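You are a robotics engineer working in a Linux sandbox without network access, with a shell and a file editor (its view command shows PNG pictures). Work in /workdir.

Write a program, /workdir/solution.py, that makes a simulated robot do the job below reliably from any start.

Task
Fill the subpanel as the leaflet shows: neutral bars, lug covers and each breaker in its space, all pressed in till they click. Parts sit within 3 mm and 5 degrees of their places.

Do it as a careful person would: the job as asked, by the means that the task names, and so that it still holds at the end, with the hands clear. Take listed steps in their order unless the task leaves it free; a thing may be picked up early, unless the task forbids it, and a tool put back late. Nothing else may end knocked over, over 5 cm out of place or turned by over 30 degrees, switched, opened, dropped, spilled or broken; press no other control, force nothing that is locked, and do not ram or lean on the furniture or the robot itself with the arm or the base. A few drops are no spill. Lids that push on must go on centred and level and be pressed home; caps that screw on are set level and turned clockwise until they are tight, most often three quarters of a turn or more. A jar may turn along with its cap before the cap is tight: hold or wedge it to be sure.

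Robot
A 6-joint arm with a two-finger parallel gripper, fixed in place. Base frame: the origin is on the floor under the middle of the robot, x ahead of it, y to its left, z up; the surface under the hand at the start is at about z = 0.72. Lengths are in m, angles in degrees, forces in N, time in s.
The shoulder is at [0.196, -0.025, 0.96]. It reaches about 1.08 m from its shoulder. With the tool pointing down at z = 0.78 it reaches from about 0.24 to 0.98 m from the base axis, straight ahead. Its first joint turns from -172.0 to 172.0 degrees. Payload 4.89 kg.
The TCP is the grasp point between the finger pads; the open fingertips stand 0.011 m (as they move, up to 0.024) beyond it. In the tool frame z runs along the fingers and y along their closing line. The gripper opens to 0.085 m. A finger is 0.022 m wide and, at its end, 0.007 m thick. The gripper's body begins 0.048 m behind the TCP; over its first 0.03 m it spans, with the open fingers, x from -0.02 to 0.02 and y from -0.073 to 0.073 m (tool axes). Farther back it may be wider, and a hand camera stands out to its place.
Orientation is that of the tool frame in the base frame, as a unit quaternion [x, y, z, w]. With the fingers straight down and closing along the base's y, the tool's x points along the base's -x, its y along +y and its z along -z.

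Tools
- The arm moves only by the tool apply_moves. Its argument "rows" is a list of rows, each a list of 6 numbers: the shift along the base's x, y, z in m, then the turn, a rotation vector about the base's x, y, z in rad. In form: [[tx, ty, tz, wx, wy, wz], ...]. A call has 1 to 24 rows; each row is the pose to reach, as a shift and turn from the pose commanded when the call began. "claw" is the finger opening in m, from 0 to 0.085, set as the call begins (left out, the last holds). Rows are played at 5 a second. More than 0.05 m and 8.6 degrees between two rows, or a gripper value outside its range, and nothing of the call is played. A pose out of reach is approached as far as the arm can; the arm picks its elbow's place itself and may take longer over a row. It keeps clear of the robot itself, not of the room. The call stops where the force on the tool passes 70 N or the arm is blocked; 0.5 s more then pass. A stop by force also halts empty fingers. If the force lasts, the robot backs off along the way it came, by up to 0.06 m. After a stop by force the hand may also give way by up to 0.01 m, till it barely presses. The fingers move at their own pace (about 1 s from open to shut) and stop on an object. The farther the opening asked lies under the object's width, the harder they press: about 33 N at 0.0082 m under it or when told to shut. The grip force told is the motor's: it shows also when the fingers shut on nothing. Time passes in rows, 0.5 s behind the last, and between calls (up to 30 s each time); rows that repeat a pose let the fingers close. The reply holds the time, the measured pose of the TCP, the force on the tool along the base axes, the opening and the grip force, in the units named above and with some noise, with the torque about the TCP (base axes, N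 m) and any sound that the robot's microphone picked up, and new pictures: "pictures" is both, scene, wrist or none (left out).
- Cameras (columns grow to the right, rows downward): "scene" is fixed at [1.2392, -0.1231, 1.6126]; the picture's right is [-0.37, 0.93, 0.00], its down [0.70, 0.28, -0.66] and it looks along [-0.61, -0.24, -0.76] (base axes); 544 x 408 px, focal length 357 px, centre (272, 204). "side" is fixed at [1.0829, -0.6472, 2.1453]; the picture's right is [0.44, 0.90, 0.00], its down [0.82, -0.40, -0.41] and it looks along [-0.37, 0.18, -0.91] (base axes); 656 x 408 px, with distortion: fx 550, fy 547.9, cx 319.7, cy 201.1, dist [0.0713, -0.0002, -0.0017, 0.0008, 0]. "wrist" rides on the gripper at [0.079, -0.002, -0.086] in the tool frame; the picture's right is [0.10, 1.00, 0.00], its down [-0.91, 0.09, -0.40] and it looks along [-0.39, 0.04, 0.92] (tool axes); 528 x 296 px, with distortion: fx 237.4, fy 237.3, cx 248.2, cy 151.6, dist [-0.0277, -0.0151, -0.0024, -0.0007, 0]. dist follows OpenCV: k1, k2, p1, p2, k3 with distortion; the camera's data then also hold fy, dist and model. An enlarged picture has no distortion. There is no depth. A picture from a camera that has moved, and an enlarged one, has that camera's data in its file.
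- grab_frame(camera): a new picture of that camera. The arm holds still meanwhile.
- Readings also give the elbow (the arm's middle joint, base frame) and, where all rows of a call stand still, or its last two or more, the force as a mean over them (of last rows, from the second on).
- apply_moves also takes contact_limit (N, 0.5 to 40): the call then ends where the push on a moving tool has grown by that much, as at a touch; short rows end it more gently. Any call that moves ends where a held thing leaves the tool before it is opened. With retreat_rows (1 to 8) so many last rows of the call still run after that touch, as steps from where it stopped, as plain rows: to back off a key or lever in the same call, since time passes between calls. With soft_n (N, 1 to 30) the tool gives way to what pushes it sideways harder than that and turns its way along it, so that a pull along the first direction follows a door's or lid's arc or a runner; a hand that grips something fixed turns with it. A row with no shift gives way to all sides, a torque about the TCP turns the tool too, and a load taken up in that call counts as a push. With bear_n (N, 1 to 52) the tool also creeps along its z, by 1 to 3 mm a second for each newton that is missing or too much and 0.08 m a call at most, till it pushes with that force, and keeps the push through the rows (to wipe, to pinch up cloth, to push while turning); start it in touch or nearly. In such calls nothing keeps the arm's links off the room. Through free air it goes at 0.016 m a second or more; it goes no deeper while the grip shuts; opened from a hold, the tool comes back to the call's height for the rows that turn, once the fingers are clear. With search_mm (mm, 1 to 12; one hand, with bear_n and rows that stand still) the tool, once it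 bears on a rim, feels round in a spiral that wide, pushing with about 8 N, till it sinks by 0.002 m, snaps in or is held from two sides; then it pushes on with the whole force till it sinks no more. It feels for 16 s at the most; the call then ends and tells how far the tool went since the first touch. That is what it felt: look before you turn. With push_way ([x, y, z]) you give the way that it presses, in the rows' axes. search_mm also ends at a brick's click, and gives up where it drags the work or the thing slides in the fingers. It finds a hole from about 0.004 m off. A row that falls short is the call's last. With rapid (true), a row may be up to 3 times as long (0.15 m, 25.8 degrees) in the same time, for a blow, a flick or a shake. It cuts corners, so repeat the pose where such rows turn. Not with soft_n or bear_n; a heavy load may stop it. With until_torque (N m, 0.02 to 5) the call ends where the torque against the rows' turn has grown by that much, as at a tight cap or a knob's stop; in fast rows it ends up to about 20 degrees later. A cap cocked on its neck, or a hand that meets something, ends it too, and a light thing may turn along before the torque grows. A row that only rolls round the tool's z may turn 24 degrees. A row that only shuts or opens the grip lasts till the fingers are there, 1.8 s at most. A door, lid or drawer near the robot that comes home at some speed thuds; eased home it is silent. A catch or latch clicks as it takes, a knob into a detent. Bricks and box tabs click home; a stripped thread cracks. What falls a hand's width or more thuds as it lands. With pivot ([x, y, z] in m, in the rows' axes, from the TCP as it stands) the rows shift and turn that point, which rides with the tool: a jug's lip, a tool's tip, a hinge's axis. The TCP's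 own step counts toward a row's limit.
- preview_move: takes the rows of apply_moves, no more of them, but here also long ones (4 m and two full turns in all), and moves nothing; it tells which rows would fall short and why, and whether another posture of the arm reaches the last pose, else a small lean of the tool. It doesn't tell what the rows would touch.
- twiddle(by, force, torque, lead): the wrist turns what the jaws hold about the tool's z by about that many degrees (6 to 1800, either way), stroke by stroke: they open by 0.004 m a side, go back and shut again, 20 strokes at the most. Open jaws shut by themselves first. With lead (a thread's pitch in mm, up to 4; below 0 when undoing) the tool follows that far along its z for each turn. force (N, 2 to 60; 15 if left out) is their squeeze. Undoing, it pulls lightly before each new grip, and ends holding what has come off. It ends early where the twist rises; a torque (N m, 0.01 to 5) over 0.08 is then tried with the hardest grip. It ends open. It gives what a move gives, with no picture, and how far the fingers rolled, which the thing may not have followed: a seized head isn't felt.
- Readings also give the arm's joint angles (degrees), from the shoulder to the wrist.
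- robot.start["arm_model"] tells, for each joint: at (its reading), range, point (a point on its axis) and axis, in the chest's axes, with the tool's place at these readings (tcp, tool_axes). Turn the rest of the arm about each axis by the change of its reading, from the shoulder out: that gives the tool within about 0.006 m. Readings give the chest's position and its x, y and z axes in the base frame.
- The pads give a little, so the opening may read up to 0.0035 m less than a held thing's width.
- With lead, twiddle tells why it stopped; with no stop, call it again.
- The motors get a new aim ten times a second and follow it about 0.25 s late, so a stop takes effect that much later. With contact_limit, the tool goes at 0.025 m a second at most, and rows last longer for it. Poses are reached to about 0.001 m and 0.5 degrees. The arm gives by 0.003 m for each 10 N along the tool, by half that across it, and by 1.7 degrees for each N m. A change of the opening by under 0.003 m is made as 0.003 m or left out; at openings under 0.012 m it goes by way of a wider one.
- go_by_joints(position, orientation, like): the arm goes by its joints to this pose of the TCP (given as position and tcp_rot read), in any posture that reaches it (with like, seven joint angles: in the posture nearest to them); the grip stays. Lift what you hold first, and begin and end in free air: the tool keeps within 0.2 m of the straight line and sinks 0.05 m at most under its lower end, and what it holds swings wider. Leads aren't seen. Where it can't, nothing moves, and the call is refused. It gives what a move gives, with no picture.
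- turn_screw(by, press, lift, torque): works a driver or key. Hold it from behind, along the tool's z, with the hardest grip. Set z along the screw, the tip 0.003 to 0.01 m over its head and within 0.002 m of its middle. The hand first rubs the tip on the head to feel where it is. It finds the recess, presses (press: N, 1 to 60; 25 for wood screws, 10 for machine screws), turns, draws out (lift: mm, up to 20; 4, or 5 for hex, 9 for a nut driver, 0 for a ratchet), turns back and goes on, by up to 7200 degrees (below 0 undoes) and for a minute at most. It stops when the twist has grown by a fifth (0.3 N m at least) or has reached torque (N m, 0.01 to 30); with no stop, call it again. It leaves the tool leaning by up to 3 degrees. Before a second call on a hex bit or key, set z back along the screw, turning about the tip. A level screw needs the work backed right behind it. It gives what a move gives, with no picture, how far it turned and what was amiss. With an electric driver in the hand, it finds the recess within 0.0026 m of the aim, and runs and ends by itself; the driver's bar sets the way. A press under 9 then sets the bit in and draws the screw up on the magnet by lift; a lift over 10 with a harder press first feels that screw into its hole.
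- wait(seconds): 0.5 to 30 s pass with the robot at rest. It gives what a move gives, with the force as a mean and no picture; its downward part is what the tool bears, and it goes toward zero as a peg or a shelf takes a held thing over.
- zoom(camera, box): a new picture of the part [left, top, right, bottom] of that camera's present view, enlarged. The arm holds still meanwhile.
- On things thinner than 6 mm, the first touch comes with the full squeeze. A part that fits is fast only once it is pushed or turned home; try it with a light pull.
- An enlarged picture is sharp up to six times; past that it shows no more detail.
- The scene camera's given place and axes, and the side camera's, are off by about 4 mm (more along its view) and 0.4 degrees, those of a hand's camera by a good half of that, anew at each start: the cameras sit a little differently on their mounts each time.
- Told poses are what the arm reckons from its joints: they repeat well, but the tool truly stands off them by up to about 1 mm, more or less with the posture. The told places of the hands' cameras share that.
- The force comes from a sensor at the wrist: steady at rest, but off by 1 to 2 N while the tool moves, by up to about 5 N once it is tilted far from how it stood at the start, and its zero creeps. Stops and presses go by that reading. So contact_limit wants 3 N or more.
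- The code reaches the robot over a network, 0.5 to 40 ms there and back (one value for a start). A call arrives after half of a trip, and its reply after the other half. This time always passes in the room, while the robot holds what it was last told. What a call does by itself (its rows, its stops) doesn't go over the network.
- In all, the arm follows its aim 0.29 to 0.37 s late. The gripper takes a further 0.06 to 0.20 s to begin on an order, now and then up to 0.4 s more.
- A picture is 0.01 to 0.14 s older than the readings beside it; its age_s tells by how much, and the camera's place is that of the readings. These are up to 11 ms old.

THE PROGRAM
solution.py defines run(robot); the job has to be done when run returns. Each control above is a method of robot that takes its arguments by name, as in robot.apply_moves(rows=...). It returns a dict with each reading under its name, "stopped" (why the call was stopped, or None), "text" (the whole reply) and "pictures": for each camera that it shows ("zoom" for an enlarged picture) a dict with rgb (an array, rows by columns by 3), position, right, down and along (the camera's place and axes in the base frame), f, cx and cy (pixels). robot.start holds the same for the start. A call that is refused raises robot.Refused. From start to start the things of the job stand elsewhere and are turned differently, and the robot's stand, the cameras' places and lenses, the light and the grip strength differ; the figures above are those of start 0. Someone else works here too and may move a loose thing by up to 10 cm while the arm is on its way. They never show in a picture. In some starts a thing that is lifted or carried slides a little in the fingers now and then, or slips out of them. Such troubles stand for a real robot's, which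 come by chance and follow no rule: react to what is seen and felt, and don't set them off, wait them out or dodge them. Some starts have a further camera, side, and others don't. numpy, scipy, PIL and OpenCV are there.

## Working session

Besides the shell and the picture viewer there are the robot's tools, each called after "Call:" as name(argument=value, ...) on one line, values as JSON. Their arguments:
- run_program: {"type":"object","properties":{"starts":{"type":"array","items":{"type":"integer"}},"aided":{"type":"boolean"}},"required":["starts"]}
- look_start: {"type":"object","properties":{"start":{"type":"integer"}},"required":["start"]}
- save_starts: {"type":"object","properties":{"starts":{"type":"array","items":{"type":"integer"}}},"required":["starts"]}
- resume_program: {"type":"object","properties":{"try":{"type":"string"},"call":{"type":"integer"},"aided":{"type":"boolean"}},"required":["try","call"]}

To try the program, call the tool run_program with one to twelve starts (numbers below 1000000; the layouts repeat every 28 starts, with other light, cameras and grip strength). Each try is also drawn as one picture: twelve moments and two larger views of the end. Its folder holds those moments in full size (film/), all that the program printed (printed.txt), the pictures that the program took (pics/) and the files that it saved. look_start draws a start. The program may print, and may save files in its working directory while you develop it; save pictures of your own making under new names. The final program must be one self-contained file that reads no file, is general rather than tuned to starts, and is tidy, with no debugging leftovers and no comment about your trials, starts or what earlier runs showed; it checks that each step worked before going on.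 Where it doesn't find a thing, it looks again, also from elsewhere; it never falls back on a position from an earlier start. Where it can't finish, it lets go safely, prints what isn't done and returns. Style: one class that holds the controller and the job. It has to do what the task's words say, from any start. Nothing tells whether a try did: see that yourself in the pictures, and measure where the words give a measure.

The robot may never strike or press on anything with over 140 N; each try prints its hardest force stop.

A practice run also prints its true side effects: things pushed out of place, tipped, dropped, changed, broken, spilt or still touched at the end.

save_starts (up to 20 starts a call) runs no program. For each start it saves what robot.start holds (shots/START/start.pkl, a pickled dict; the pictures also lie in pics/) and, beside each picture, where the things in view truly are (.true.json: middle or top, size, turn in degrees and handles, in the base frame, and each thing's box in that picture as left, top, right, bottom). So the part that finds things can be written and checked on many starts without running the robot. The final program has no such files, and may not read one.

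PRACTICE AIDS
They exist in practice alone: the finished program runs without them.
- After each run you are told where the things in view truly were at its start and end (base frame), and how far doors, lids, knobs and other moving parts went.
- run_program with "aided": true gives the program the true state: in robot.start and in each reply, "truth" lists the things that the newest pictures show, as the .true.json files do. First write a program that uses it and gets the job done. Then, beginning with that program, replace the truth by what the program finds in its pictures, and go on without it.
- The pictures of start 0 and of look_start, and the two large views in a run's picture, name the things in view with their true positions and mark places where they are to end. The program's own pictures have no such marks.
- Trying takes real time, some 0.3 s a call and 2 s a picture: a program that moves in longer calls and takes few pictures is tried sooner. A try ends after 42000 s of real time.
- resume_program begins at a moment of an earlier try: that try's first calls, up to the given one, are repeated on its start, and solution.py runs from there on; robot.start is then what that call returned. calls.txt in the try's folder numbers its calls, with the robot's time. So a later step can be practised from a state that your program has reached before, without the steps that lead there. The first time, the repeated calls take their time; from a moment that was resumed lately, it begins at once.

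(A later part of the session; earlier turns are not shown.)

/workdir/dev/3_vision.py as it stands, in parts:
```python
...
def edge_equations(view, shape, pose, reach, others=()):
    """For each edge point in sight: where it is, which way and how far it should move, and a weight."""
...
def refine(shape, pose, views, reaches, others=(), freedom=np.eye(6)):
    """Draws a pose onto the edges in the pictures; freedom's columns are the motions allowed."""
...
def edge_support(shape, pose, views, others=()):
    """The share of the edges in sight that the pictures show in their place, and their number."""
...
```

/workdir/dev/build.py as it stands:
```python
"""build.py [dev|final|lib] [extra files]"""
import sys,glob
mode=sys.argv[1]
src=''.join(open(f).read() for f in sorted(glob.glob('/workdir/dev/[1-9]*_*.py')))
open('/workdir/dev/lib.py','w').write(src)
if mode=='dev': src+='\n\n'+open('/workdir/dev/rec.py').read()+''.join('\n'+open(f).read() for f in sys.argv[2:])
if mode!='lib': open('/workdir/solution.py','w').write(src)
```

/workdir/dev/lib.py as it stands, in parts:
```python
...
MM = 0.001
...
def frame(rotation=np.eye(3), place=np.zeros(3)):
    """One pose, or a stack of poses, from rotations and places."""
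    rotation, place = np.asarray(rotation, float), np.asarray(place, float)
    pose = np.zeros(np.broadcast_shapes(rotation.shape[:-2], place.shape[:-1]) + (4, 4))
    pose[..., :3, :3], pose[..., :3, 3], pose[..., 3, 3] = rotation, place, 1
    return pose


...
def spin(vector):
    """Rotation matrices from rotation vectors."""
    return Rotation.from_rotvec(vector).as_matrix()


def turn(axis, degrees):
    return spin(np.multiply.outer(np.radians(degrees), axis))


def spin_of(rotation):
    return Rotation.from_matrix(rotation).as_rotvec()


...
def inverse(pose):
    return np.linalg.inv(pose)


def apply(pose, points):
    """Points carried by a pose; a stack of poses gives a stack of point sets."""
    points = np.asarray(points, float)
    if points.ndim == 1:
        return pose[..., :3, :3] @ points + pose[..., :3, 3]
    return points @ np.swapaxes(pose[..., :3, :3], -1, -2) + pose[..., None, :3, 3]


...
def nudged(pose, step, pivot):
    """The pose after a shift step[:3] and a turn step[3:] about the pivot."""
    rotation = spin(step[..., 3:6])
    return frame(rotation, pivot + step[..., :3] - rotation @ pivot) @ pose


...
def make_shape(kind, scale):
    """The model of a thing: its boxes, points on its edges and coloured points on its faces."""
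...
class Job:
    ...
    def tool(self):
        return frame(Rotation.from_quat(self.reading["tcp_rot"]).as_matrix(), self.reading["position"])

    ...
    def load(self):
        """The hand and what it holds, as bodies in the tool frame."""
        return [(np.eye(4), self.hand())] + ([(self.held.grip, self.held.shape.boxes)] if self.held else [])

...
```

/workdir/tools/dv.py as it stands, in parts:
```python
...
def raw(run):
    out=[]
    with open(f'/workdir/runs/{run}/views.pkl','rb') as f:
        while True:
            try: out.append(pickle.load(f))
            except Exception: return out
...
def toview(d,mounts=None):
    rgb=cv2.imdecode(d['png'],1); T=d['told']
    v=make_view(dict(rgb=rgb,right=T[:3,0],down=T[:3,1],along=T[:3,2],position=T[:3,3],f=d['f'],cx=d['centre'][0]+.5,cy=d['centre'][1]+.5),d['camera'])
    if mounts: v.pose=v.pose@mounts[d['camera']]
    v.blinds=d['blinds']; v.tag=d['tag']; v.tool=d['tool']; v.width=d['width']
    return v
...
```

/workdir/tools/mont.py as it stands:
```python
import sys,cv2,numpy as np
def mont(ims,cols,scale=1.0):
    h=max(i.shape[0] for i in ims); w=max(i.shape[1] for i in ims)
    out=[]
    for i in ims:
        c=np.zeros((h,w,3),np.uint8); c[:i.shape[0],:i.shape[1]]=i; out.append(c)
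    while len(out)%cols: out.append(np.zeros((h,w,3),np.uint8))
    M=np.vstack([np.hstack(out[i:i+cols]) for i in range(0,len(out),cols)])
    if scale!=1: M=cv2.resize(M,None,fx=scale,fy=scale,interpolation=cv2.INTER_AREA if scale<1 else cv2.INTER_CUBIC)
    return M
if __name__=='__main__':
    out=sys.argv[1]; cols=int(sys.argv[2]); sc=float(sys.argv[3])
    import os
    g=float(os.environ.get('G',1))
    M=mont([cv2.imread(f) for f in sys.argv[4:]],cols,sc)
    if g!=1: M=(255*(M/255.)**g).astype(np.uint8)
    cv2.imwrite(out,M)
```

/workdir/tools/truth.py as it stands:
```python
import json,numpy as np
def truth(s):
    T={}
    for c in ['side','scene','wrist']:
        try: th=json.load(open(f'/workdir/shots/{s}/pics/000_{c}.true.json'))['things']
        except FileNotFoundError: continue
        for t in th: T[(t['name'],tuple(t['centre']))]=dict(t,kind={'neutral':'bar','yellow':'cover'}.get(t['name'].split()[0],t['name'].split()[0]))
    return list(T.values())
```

Call:
run_program(starts=[16,3], aided=true)

```text
start 16: the program crashed; ended at 126 s after 99 calls; force stops 0; side effects: none; picture: runs/009_start16/film.png
truly, at the start (base frame, m): neutral bar middle [0.283, -0.607, 0.736], turned 80.0 degrees; neutral bar middle [0.711, -0.267, 0.733], turned 84.0 degrees; yellow lug cover middle [0.169, -0.681, 0.738], turned -33.0 degrees; yellow lug cover middle [0.731, -0.188, 0.738], turned -65.0 degrees; orange double breaker middle [0.759, -0.355, 0.759], turned 40.0 degrees; red breaker middle [0.901, -0.371, 0.759], turned 40.0 degrees; red breaker middle [0.816, -0.442, 0.759], turned 40.0 degrees; white breaker middle [0.349, -0.835, 0.759], turned -140.0 degrees; blue breaker middle [0.276, -0.883, 0.732], turned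 -140.0 degrees; blue breaker middle [0.203, -0.732, 0.739], turned -140.0 degrees; red breaker middle [0.859, -0.406, 0.759], turned -140.0 degrees; blue breaker middle [0.852, -0.276, 0.759], turned -140.0 degrees; white breaker middle [0.81, -0.312, 0.759], turned -140.0 degrees; red breaker middle [0.307, -0.735, 0.759], turned 40.0 degrees; blue breaker middle [0.434, -0.763, 0.759], turned 40.0 degrees; green double breaker middle [0.358, -0.692, 0.759], turned 40.0 degrees
truly, at the end (base frame, m): neutral bar middle [0.283, -0.607, 0.736], turned 80.0 degrees; neutral bar middle [0.711, -0.267, 0.733], turned 84.0 degrees; yellow lug cover middle [0.169, -0.681, 0.738], turned -33.0 degrees; yellow lug cover middle [0.731, -0.188, 0.738], turned -65.0 degrees; orange double breaker middle [0.759, -0.355, 0.759], turned 40.0 degrees; red breaker middle [0.901, -0.371, 0.759], turned 40.0 degrees; red breaker middle [0.816, -0.442, 0.759], turned 40.0 degrees; white breaker middle [0.349, -0.835, 0.759], turned -140.0 degrees; blue breaker middle [0.276, -0.883, 0.732], turned -140.0 degrees; blue breaker middle [0.203, -0.732, 0.739], turned -140.0 degrees; red breaker middle [0.859, -0.406, 0.759], turned -140.0 degrees; blue breaker middle [0.852, -0.276, 0.759], turned -140.0 degrees; white breaker middle [0.81, -0.312, 0.759], turned -140.0 degrees; red breaker middle [0.307, -0.735, 0.759], turned 40.0 degrees; blue breaker middle [0.434, -0.763, 0.759], turned 40.0 degrees; green double breaker middle [0.358, -0.692, 0.759], turned 40.0 degrees
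Traceback (most recent call last):
  File "solution.py", line 940, in run
    note('done',j.robot.spent); dump_state(j)
                                ~~~~~~~~~~^^^
  File "solution.py", line 914, in dump_state
    _pk.dump(dict(start=j.robot.start,**{k:v for k,v in vars(j).items() if k not in('robot','cameras','shapes')}),open(name,'wb'))
    ~~~~~~~~^^^^^^^^^^^^^^^^^^^^^^^^^^^^^^^^^^^^^^^^^^^^^^^^^^^^^^^^^^^^^^^^^^^^^^^^^^^^^^^^^^^^^^^^^^^^^^^^^^^^^^^^^^^^^^^^^^^^^^
AttributeError: Can't get local object 'run.<locals>.f'

start 3: the program crashed; ended at 124 s after 97 calls; force stops 0; side effects: none; picture: runs/009_start3/film.png
truly, at the start (base frame, m): neutral bar middle [0.275, -0.542, 0.735], turned -30.0 degrees; neutral bar middle [0.635, -0.058, 0.732], turned 140.0 degrees; yellow lug cover middle [0.37, -0.774, 0.738], turned -136.0 degrees; yellow lug cover middle [0.733, -0.013, 0.738], turned -57.0 degrees; orange double breaker middle [0.38, -0.588, 0.76], turned -130.0 degrees; red breaker middle [0.479, -0.611, 0.76], turned 46.0 degrees; red breaker middle [0.334, -0.642, 0.76], turned -130.0 degrees; white breaker middle [0.854, -0.194, 0.76], turned 50.0 degrees; blue breaker middle [0.435, -0.694, 0.76], turned -130.0 degrees; blue breaker middle [0.229, -0.677, 0.739], turned -123.0 degrees; red breaker middle [0.892, -0.149, 0.76], turned 50.0 degrees; blue breaker middle [0.397, -0.74, 0.76], turned -130.0 degrees; white breaker middle [0.816, -0.24, 0.76], turned -130.0 degrees; red breaker middle [0.739, 0.086, 0.732], turned 50.0 degrees; blue breaker middle [0.785, -0.104, 0.76], turned 48.0 degrees; green double breaker middle [0.739, -0.159, 0.76], turned -130.0 degrees
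truly, at the end (base frame, m): neutral bar middle [0.275, -0.542, 0.735], turned -30.0 degrees; neutral bar middle [0.635, -0.058, 0.732], turned 140.0 degrees; yellow lug cover middle [0.37, -0.774, 0.738], turned -136.0 degrees; yellow lug cover middle [0.733, -0.013, 0.738], turned -57.0 degrees; orange double breaker middle [0.38, -0.588, 0.76], turned -130.0 degrees; red breaker middle [0.479, -0.611, 0.76], turned 46.0 degrees; red breaker middle [0.334, -0.642, 0.76], turned -130.0 degrees; white breaker middle [0.854, -0.194, 0.76], turned 50.0 degrees; blue breaker middle [0.435, -0.694, 0.76], turned -130.0 degrees; blue breaker middle [0.229, -0.677, 0.739], turned -123.0 degrees; red breaker middle [0.892, -0.149, 0.76], turned 50.0 degrees; blue breaker middle [0.397, -0.74, 0.76], turned -130.0 degrees; white breaker middle [0.816, -0.24, 0.76], turned -130.0 degrees; red breaker middle [0.739, 0.086, 0.732], turned 50.0 degrees; blue breaker middle [0.785, -0.104, 0.76], turned 48.0 degrees; green double breaker middle [0.739, -0.159, 0.76], turned -130.0 degrees
Traceback (most recent call last):
  File "solution.py", line 940, in run
    note('done',j.robot.spent); dump_state(j)
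                                ~~~~~~~~~~^^^
  File "solution.py", line 914, in dump_state
    _pk.dump(dict(start=j.robot.start,**{k:v for k,v in vars(j).items() if k not in('robot','cameras','shapes')}),open(name,'wb'))
    ~~~~~~~~^^^^^^^^^^^^^^^^^^^^^^^^^^^^^^^^^^^^^^^^^^^^^^^^^^^^^^^^^^^^^^^^^^^^^^^^^^^^^^^^^^^^^^^^^^^^^^^^^^^^^^^^^^^^^^^^^^^^^^
AttributeError: Can't get local object 'run.<locals>.f'
```

```bash
cd /workdir && cat runs/009_*/log.txt | cut -c1-200; python3 - <<'E'
import sys; sys.path.insert(0,'/workdir/tools')
from dv import *
D=raw('009_start16'); print(D[-12]['truth'])
E
```

```text
[15s c4 v4] coarse [ 550.9  -541.09  735.  ]
[52s c30 v19]    ! ['touch'] [0.9, -0.2, 1.2]
[55s c32 v19] seen 724.376382995382 0.9282797457611108 felt 726.6148359105422
[55s c32 v19] panel [ 558.53 -523.65  726.61] 39.95400272090901 0.9232078660068797 [-2.32  0.44 -6.36] [-0.02 -0.15  0.12] (np.float64(0.6368987701241173), 10078)
[60s c38 v22] survey 1 -0.07 (0, 0) [ 0.01 -0.  ] 0.3966807285103249 2
[61s c41 v24] survey 1 -0.07 (-0.35, 0.15) [-0.33  0.14] 0.37226164436216425 2
[65s c47 v28] survey 1 -0.07 (0.15, 0.4) [0.14 0.39] 0.36516866147280314 4
[66s c52 v32] survey 1 0.19 (0, 0) [-0.01  0.  ] 0.3963784669751582 4
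[68s c57 v36] survey 1 0.19 (-0.35, 0.15) [-0.34  0.15] 0.3712062033973025 4
[70s c62 v40] survey 1 0.19 (0.15, 0.4) [0.14 0.39] 0.365631637128224 4
[73s c66 v42] survey -1 -0.07 (0, 0) [ 0. -0.] 0.3964009814823315 2
[75s c69 v44] survey -1 -0.07 (0.35, 0.15) [0.35 0.14] 0.37038890326477003 2
[78s c75 v48] survey -1 -0.07 (-0.15, 0.4) [-0.15  0.39] 0.3647287981383851 4
[80s c80 v52] survey -1 0.19 (0, 0) [-0.01  0.  ] 0.3964873793004029 4
[82s c85 v56] survey -1 0.19 (0.35, 0.15) [0.33 0.15] 0.3722464046201104 4
[84s c90 v60] survey -1 0.19 (-0.15, 0.4) [-0.15  0.39] 0.36531382167537463 4
[86s c93 v62] front [-0.29 -0.1 ] 0.282560154644818 2
[88s c95 v63] front [ 0.3 -0.1] 0.28291942364287825 1
[89s c97 v64] front [-0.28 -0.1 ] 0.2826494891656548 1
[90s c99 v65] front [ 0.3 -0.1] 0.28244873771554246 1
[90s c99 v65] done 67.70601868629456
[15s c4 v4] coarse [ 561.33 -370.34  735.  ]
[53s c28 v17]    ! ['touch'] [0.3, -0.1, 1.8]
[55s c30 v17] seen 724.0396539433171 0.993217702593822 felt 725.4212629033898
[56s c30 v17] panel [ 559.84 -373.43  725.42] 49.94977018264687 0.989656251360655 [0.77 0.55 3.46] [0.31 0.09 0.06] (np.float64(0.7059502751949216), 9904)
[61s c38 v22] survey 1 -0.07 (0, 0) [-0.  0.] 0.3863572188849227 4
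[62s c41 v24] survey 1 -0.07 (-0.35, 0.15) [-0.34  0.15] 0.3619701491649714 2
[67s c47 v28] survey 1 -0.07 (0.15, 0.4) [0.15 0.39] 0.3569468894332297 4
[69s c50 v30] survey 1 0.19 (0, 0) [ 0. -0.] 0.38685317583702417 2
[71s c55 v34] survey 1 0.19 (-0.35, 0.15) [-0.34  0.14] 0.36218004548018423 4
[74s c60 v38] survey 1 0.19 (0.15, 0.4) [0.15 0.39] 0.357045106728032 4
[78s c66 v42] survey -1 -0.07 (0, 0) [-0.  0.] 0.3864571979972862 4
[79s c69 v44] survey -1 -0.07 (0.35, 0.15) [0.34 0.15] 0.3627446041593676 2
[83s c75 v48] survey -1 -0.07 (-0.15, 0.4) [-0.14  0.38] 0.3567412470029607 4
[85s c78 v50] survey -1 0.19 (0, 0) [ 0. -0.] 0.3867615910311111 2
[88s c83 v54] survey -1 0.19 (0.35, 0.15) [0.35 0.14] 0.3615014573265649 4
[90s c88 v58] survey -1 0.19 (-0.15, 0.4) [-0.14  0.38] 0.35724190678977163 4
[93s c91 v60] front [-0.29 -0.09] 0.2736088538745145 2
[94s c93 v61] front [ 0.29 -0.09] 0.2746290667313027 1
[95s c95 v62] front [-0.29 -0.09] 0.273214282013157 1
[97s c97 v63] front [ 0.29 -0.09] 0.2745170607131878 1
[97s c97 v63] done 73.92408347129822
[{'name': 'neutral bar', 'centre': [0.283, -0.607, 0.736], 'size': [0.092, 0.011, 0.017], 'yaw': 80.0, 'tilt': 0, 'foot_top_z': [0.728, 0.744]}, {'name': 'neutral bar', 'centre': [0.711, -0.267, 0.733], 'size': [0.092, 0.011, 0.017], 'yaw': 84.0, 'tilt': 90, 'foot_top_z': [0.728, 0.739]}, {'name': 'yellow lug cover', 'centre': [0.169, -0.681, 0.738], 'size': [0.025, 0.025, 0.021], 'yaw': -33.0, 'tilt': 0, 'foot_top_z': [0.728, 0.749]}, {'name': 'yellow lug cover', 'centre': [0.731, -0.188, 0.738], 'size': [0.025, 0.025, 0.021], 'yaw': -65.0, 'tilt': 0, 'foot_top_z': [0.728, 0.749]}, {'name': 'orange double breaker', 'centre': [0.759, -0.355, 0.759], 'size': [0.046, 0.07, 0.063], 'yaw': 40.0, 'tilt': 0, 'foot_top_z': [0.728,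 0.791]}, {'name': 'red breaker', 'centre': [0.901, -0.371, 0.759], 'size': [0.023, 0.07, 0.063], 'yaw': 40.0, 'tilt': 0, 'foot_top_z': [0.728, 0.791]}, {'name': 'red breaker', 'centre': [0.816, -0.442, 0.759], 'size': [0.023, 0.07, 0.063], 'yaw': 40.0, 'tilt': 0, 'foot_top_z': [0.728, 0.791]}, {'name': 'white breaker', 'centre': [0.349, -0.835, 0.759], 'size': [0.023, 0.07, 0.063], 'yaw': -140.0, 'tilt': 0, 'foot_top_z': [0.728, 0.791]}, {'name': 'blue breaker', 'centre': [0.276, -0.883, 0.732], 'size': [0.023, 0.07, 0.063], 'yaw': -140.0, 'tilt': 101, 'foot_top_z': [0.71, 0.754]}, {'name': 'blue breaker', 'centre': [0.203, -0.732, 0.739], 'size': [0.023, 0.07, 0.063], 'yaw': -140.0, 'tilt': 90, 'foot_top_z': [0.728, 0.751]}, {'name': 'red breaker', 'centre': [0.859, -0.406, 0.759], 'size': [0.023, 0.07, 0.063], 'yaw': -140.0, 'tilt': 0, 'foot_top_z': [0.728, 0.791]}, {'name': 'blue breaker', 'centre': [0.852, -0.276, 0.759], 'size': [0.023, 0.07, 0.063], 'yaw': -140.0, 'tilt': 0, 'foot_top_z': [0.728, 0.791]}, {'name': 'white breaker', 'centre': [0.81, -0.312, 0.759], 'size': [0.023, 0.07, 0.063], 'yaw': -140.0, 'tilt': 0, 'foot_top_z': [0.728, 0.791]}, {'name': 'red breaker', 'centre': [0.307, -0.735, 0.759], 'size': [0.023, 0.07, 0.063], 'yaw': 40.0, 'tilt': 0, 'foot_top_z': [0.728, 0.791]}, {'name': 'blue breaker', 'centre': [0.434, -0.763, 0.759], 'size': [0.023, 0.07, 0.063], 'yaw': 40.0, 'tilt': 0, 'foot_top_z': [0.728, 0.791]}, {'name': 'green double breaker', 'centre': [0.358, -0.692, 0.759], 'size': [0.046, 0.07, 0.063], 'yaw': 40.0, 'tilt': 0, 'foot_top_z': [0.728, 0.791]}]
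```

```bash
cd /workdir && sed -i "s/not in('robot','cameras','shapes')/not in('robot','cameras','shapes') and not callable(v)/" dev/rec.py && cat > /tmp/t.py <<'E'
import sys; sys.path.insert(0,'/workdir/tools')
from dv import *
def adj2(pose, scale, views, reaches, mount, height=None,df=.02):
    doubt = np.array([0.02, 0.02, 0.02 if height is None else 1e-6, 0.1, 0.05] + [0.0015] * 3 + [0.0025] * 3+[df,df,df]); F=1; C=np.zeros(2)
    for reach in reaches:
        shape, normal, right = make_shape("panel", scale), np.diag((2 * MM / doubt) ** 2), np.zeros(14)
        right[2] = 0 if height is None else normal[2, 2] * (height - pose[2, 3])
        right[5:11] = -normal[5:11, 5:11] @ np.r_[mount[:3, 3], spin_of(mount[:3, :3])]
        for view in views:
            points, ways, gaps, weights = edge_equations(view, shape, pose, reach * MM)
            arms, axes = points - pose[:3, 3], view.pose[:3, :3]
            loc=(points-view.pose[:3,3])@axes; w=ways@axes
            rows = np.column_stack([ways, np.cross(arms, ways)[:, 2], np.sum(arms * ways, 1),
                                    -ways @ axes, -np.cross(points - view.pose[:3, 3], ways) @ axes,(loc[:,:2]*w[:,:2]).sum(1),w[:,:2]*loc[:,2:]])
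            normal, right = normal + rows.T * weights @ rows, right + rows.T @ (weights * gaps)
        step = np.linalg.solve(normal, right)
        pose, scale = nudged(pose, np.r_[step[:3], 0, 0, step[3]], pose[:3, 3]), scale * (1 + step[4])
        change = frame(spin(step[8:11]), step[5:8]); mount = mount @ change; F*=1+step[11]; C+=step[12:]
        for view in views: view.pose = view.pose @ change; view.f*=1+step[11]; view.centre=view.centre+view.f*step[12:]
    return pose, scale, mount,F,C
for r,p,yaw,sc,m in (('009_start16',[558.53,-523.65,726.61],39.954,.9232,[-2.32,.44,-6.36,-.02,-.15,.12]),('009_start3',[559.84,-373.43,725.42],49.95,.9897,[.77,.55,3.46,.31,.09,.06])):
  for df in (1e-7,.02):
    M=frame(spin(np.radians(m[3:])),np.array(m[:3])*MM); P=frame(turn(Z,yaw),np.array(p)*MM)
    V=[toview(d,dict(wrist=M)) for d in raw(r) if d['tag']=='panel'][1:]
    P,s,M,F,C=adj2(P,sc,V,[3,3,3,3,2,2,2,2,2,2,1,1,1,1,1,1],M,None,df)
    sh=make_shape('panel',s)
    print(r,P[:3,3]*1000,round(s,4),M[:3,3]*1000,np.degrees(spin_of(M[:3,:3])),round(F,4),C*1000,edge_support(sh,P,V))
    for W in [list(g) for _,g in itertools.groupby(V,lambda v:tuple(v.tool[:3,3]))]:
        Q=refine(sh,P,W,(3,2,2,1,1,1)); d=inverse(P)@Q
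        print('   ',d[:3,3]*1000,np.degrees(spin_of(d[:3,:3])),round(edge_support(sh,P,W)[0],2),round(edge_support(sh,Q,W)[0],2))
E
python3 /tmp/t.py
```

```text
009_start16 [ 558.49 -523.57  724.39] 0.9283 [-2.41 -0.03 -5.97] [-0.04 -0.14  0.12] 1.0 [0. 0.] (np.float64(0.6382811599036144), 10109)
    [ 0.09 -0.1  -0.07] [-0.19  0.07  0.01] 0.71 0.71
    [-0.28  0.21  0.34] [-0.04 -0.24  0.1 ] 0.58 0.6
    [ 0.15 -0.06  0.03] [-0.16  0.01 -0.03] 0.7 0.7
    [ 0.04  0.07 -0.19] [-0.05 -0.01  0.02] 0.59 0.59
    [ 0.21 -0.12  0.33] [-0.24 -0.04 -0.  ] 0.58 0.6
    [-0.28 -0.02  0.12] [-0.45  0.04  0.04] 0.67 0.68
009_start16 [ 558.36 -523.44  722.61] 0.9356 [-1.62 -0.54 -3.17] [-0.01 -0.1   0.09] 0.9865 [ 3.92 -1.85] (np.float64(0.6391225759846655), 10150)
    [ 0.   -0.02  0.15] [-0.2  -0.    0.01] 0.73 0.73
    [0.18 0.24 0.89] [ 0.21 -0.41  0.11] 0.57 0.58
    [-0.04 -0.15  0.24] [-0.05  0.07 -0.05] 0.67 0.69
    [ 0.07  0.21 -0.42] [ 0.15  0.03 -0.  ] 0.59 0.62
    [ 0.11 -0.06 -0.6 ] [ 0.22 -0.25  0.  ] 0.57 0.58
    [-0.14 -0.09  0.21] [-0.18  0.06  0.02] 0.68 0.68
009_start3 [ 559.82 -373.41  724.11] 0.9931 [0.75 0.26 3.69] [0.29 0.1  0.08] 1.0 [-0.  0.] (np.float64(0.7069119303503262), 9931)
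    [-0.1  -0.14  0.22] [-0.35 -0.05  0.  ] 0.7 0.71
    [0.49 0.02 0.05] [-0.03 -0.12  0.06] 0.63 0.66
    [-0.18  0.08  0.39] [ 0.05  0.18 -0.05] 0.79 0.82
    [ 0.12  0.19 -0.24] [0.41 0.14 0.02] 0.68 0.7
    [-0.28  0.11 -0.33] [ 0.12 -0.12 -0.04] 0.64 0.65
    [0.03 0.03 0.07] [-0.22 -0.09  0.01] 0.79 0.79
009_start3 [ 559.81 -373.42  725.45] 0.988 [0.55 1.24 2.11] [0.1  0.03 0.06] 1.0065 [-2.    6.49] (np.float64(0.7151149135630833), 9860)
    [-0.02 -0.15 -0.08] [-0.38 -0.02 -0.  ] 0.71 0.71
    [0.14 0.09 0.41] [ 0.07 -0.17  0.03] 0.66 0.67
    [-0.19  0.15  0.7 ] [ 0.09  0.36 -0.06] 0.78 0.83
    [ 0.06  0.08 -0.4 ] [0.27 0.12 0.01] 0.7 0.7
    [0.05 0.04 0.15] [-0.    0.02 -0.05] 0.66 0.67
    [0.08 0.03 0.34] [-0.34 -0.23  0.03] 0.77 0.79
```

Call:
save_starts(starts=[28,44,31])

```text
shots/28: start.pkl, pics/000_scene.true.json, pics/000_wrist.true.json, pics/000_side.true.json
shots/44: start.pkl, pics/000_scene.true.json, pics/000_wrist.true.json, pics/000_side.true.json
shots/31: start.pkl, pics/000_scene.true.json, pics/000_wrist.true.json, pics/000_side.true.json
```

```bash
cd /workdir && python3 - <<'E'
import sys; sys.path.insert(0,'/workdir/tools')
from dv import *
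for a,b in((0,28),(16,44),(3,31)):
    for s in (a,b): print(s,[(t['kind'][:2],t['centre'],t['tilt']) for t in truth(s)][:6],truth(s)[0]['size'])
E
python3 dev/build.py dev dev/x_survey.py
```

```text
0 [('ba', [0.332, -0.598, 0.74], 90), ('ba', [0.76, -0.073, 0.74], 90), ('co', [0.312, -0.691, 0.745], 0), ('co', [0.775, 0.045, 0.733], 90), ('or', [0.824, -0.196, 0.767], 0), ('re', [0.571, -0.678, 0.767], 0)] [0.096, 0.012, 0.017]
28 [('ba', [0.332, -0.598, 0.74], 90), ('ba', [0.76, -0.073, 0.74], 90), ('co', [0.312, -0.691, 0.745], 0), ('co', [0.772, 0.047, 0.733], 90), ('or', [0.824, -0.196, 0.767], 0), ('re', [0.571, -0.678, 0.767], 0)] [0.096, 0.012, 0.017]
16 [('ba', [0.283, -0.607, 0.736], 0), ('ba', [0.711, -0.267, 0.733], 90), ('co', [0.169, -0.681, 0.738], 0), ('co', [0.731, -0.188, 0.738], 0), ('or', [0.759, -0.355, 0.759], 0), ('re', [0.901, -0.371, 0.759], 0)] [0.092, 0.011, 0.017]
44 [('ba', [0.283, -0.607, 0.736], 0), ('ba', [0.711, -0.267, 0.733], 90), ('co', [0.169, -0.681, 0.738], 0), ('co', [0.731, -0.188, 0.738], 0), ('or', [0.759, -0.355, 0.759], 0), ('re', [0.901, -0.371, 0.759], 0)] [0.092, 0.011, 0.017]
3 [('ba', [0.275, -0.542, 0.735], 0), ('ba', [0.635, -0.058, 0.732], 90), ('co', [0.37, -0.774, 0.738], 0), ('co', [0.733, -0.013, 0.738], 0), ('or', [0.38, -0.588, 0.76], 0), ('re', [0.479, -0.611, 0.76], 0)] [0.099, 0.012, 0.018]
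31 [('ba', [0.275, -0.542, 0.735], 0), ('ba', [0.635, -0.058, 0.732], 90), ('co', [0.37, -0.774, 0.738], 0), ('co', [0.733, -0.013, 0.738], 0), ('or', [0.38, -0.588, 0.76], 0), ('re', [0.479, -0.611, 0.76], 0)] [0.099, 0.012, 0.018]
```

```bash
cd /workdir && python3 - <<'E'
import sys; sys.path.insert(0,'/workdir/tools')
from dv import *
C=pickle.load(open('tools/coarse.pkl','rb'))
for s in range(28):
    T=C[s][0] if s!=16 else frame(turn(Z,39.95),[.5585,-.5236,.728])
    print(s,' '.join('%s%d(%d,%d)'%(t['kind'][:2],t['tilt'],*(apply(inverse(T),t['centre'])[:2]*100)) for t in truth(s) if t['tilt']>1))
E
```

```text
0 ba90(-33,12) ba90(33,12) co90(43,18) wh90(-41,-10) bl90(-47,0)
1 ba90(-28,10) bl90(-43,8) bl90(-44,-6) re90(30,14)
2 ba90(-28,7) ba90(28,10) wh90(-45,-14)
3 ba90(27,13) bl90(-45,5) re106(45,15)
4 ba90(-28,10) co90(27,17) re90(-38,7) wh89(-41,-14) gr90(28,4)
5 ba90(-28,10) co33(43,13) wh90(-41,-15) wh89(35,18)
6 wh110(-44,-8) bl90(-43,6) re90(42,14)
7 ba90(-36,10) ba90(34,13) co90(42,19) bl104(-46,-4) re90(41,9)
8 ba90(-42,4) wh99(-43,-13) bl93(-44,-2) wh90(9,-13)
9 ba90(34,10) co90(27,19) wh81(-43,-13) bl90(-42,9) bl90(25,-4) re105(44,12) gr90(27,3)
10 bl90(-43,12)
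11 ba90(23,12)
12 co90(26,20) wh90(-45,-9) re74(45,12)
13 co90(26,18) wh106(-44,-13) bl90(-41,12) re90(42,9)
14 ba90(-29,13) wh73(44,16)
15 re90(-27,-15) wh90(-43,-12) wh111(22,-17)
16 ba90(28,9) bl101(-44,-9) bl90(-40,6)
17 ba90(-27,12) ba90(28,10) wh90(-42,-12) re79(43,14)
18 ba90(-36,5)
19 ba90(-34,9)
20 co90(48,9) wh90(-43,-9) re104(45,18)
21 co90(29,18) wh90(-40,-14) bl77(-44,-1) wh90(44,15) re101(34,18)
22 ba90(-35,12) co90(38,20)
23 ba90(-32,15) ba90(27,12) co90(37,19) bl71(-43,5) re90(33,17)
24 ba90(-30,6) ba90(29,11) co180(49,18) bl100(-45,6)
25 co180(28,23) wh89(-41,-13) re90(40,13)
26 ba90(-35,6) bl90(-44,-11) re90(43,14)
27 ba90(-38,13) co180(-50,14) wh90(-44,-9) bl107(-47,4)
```

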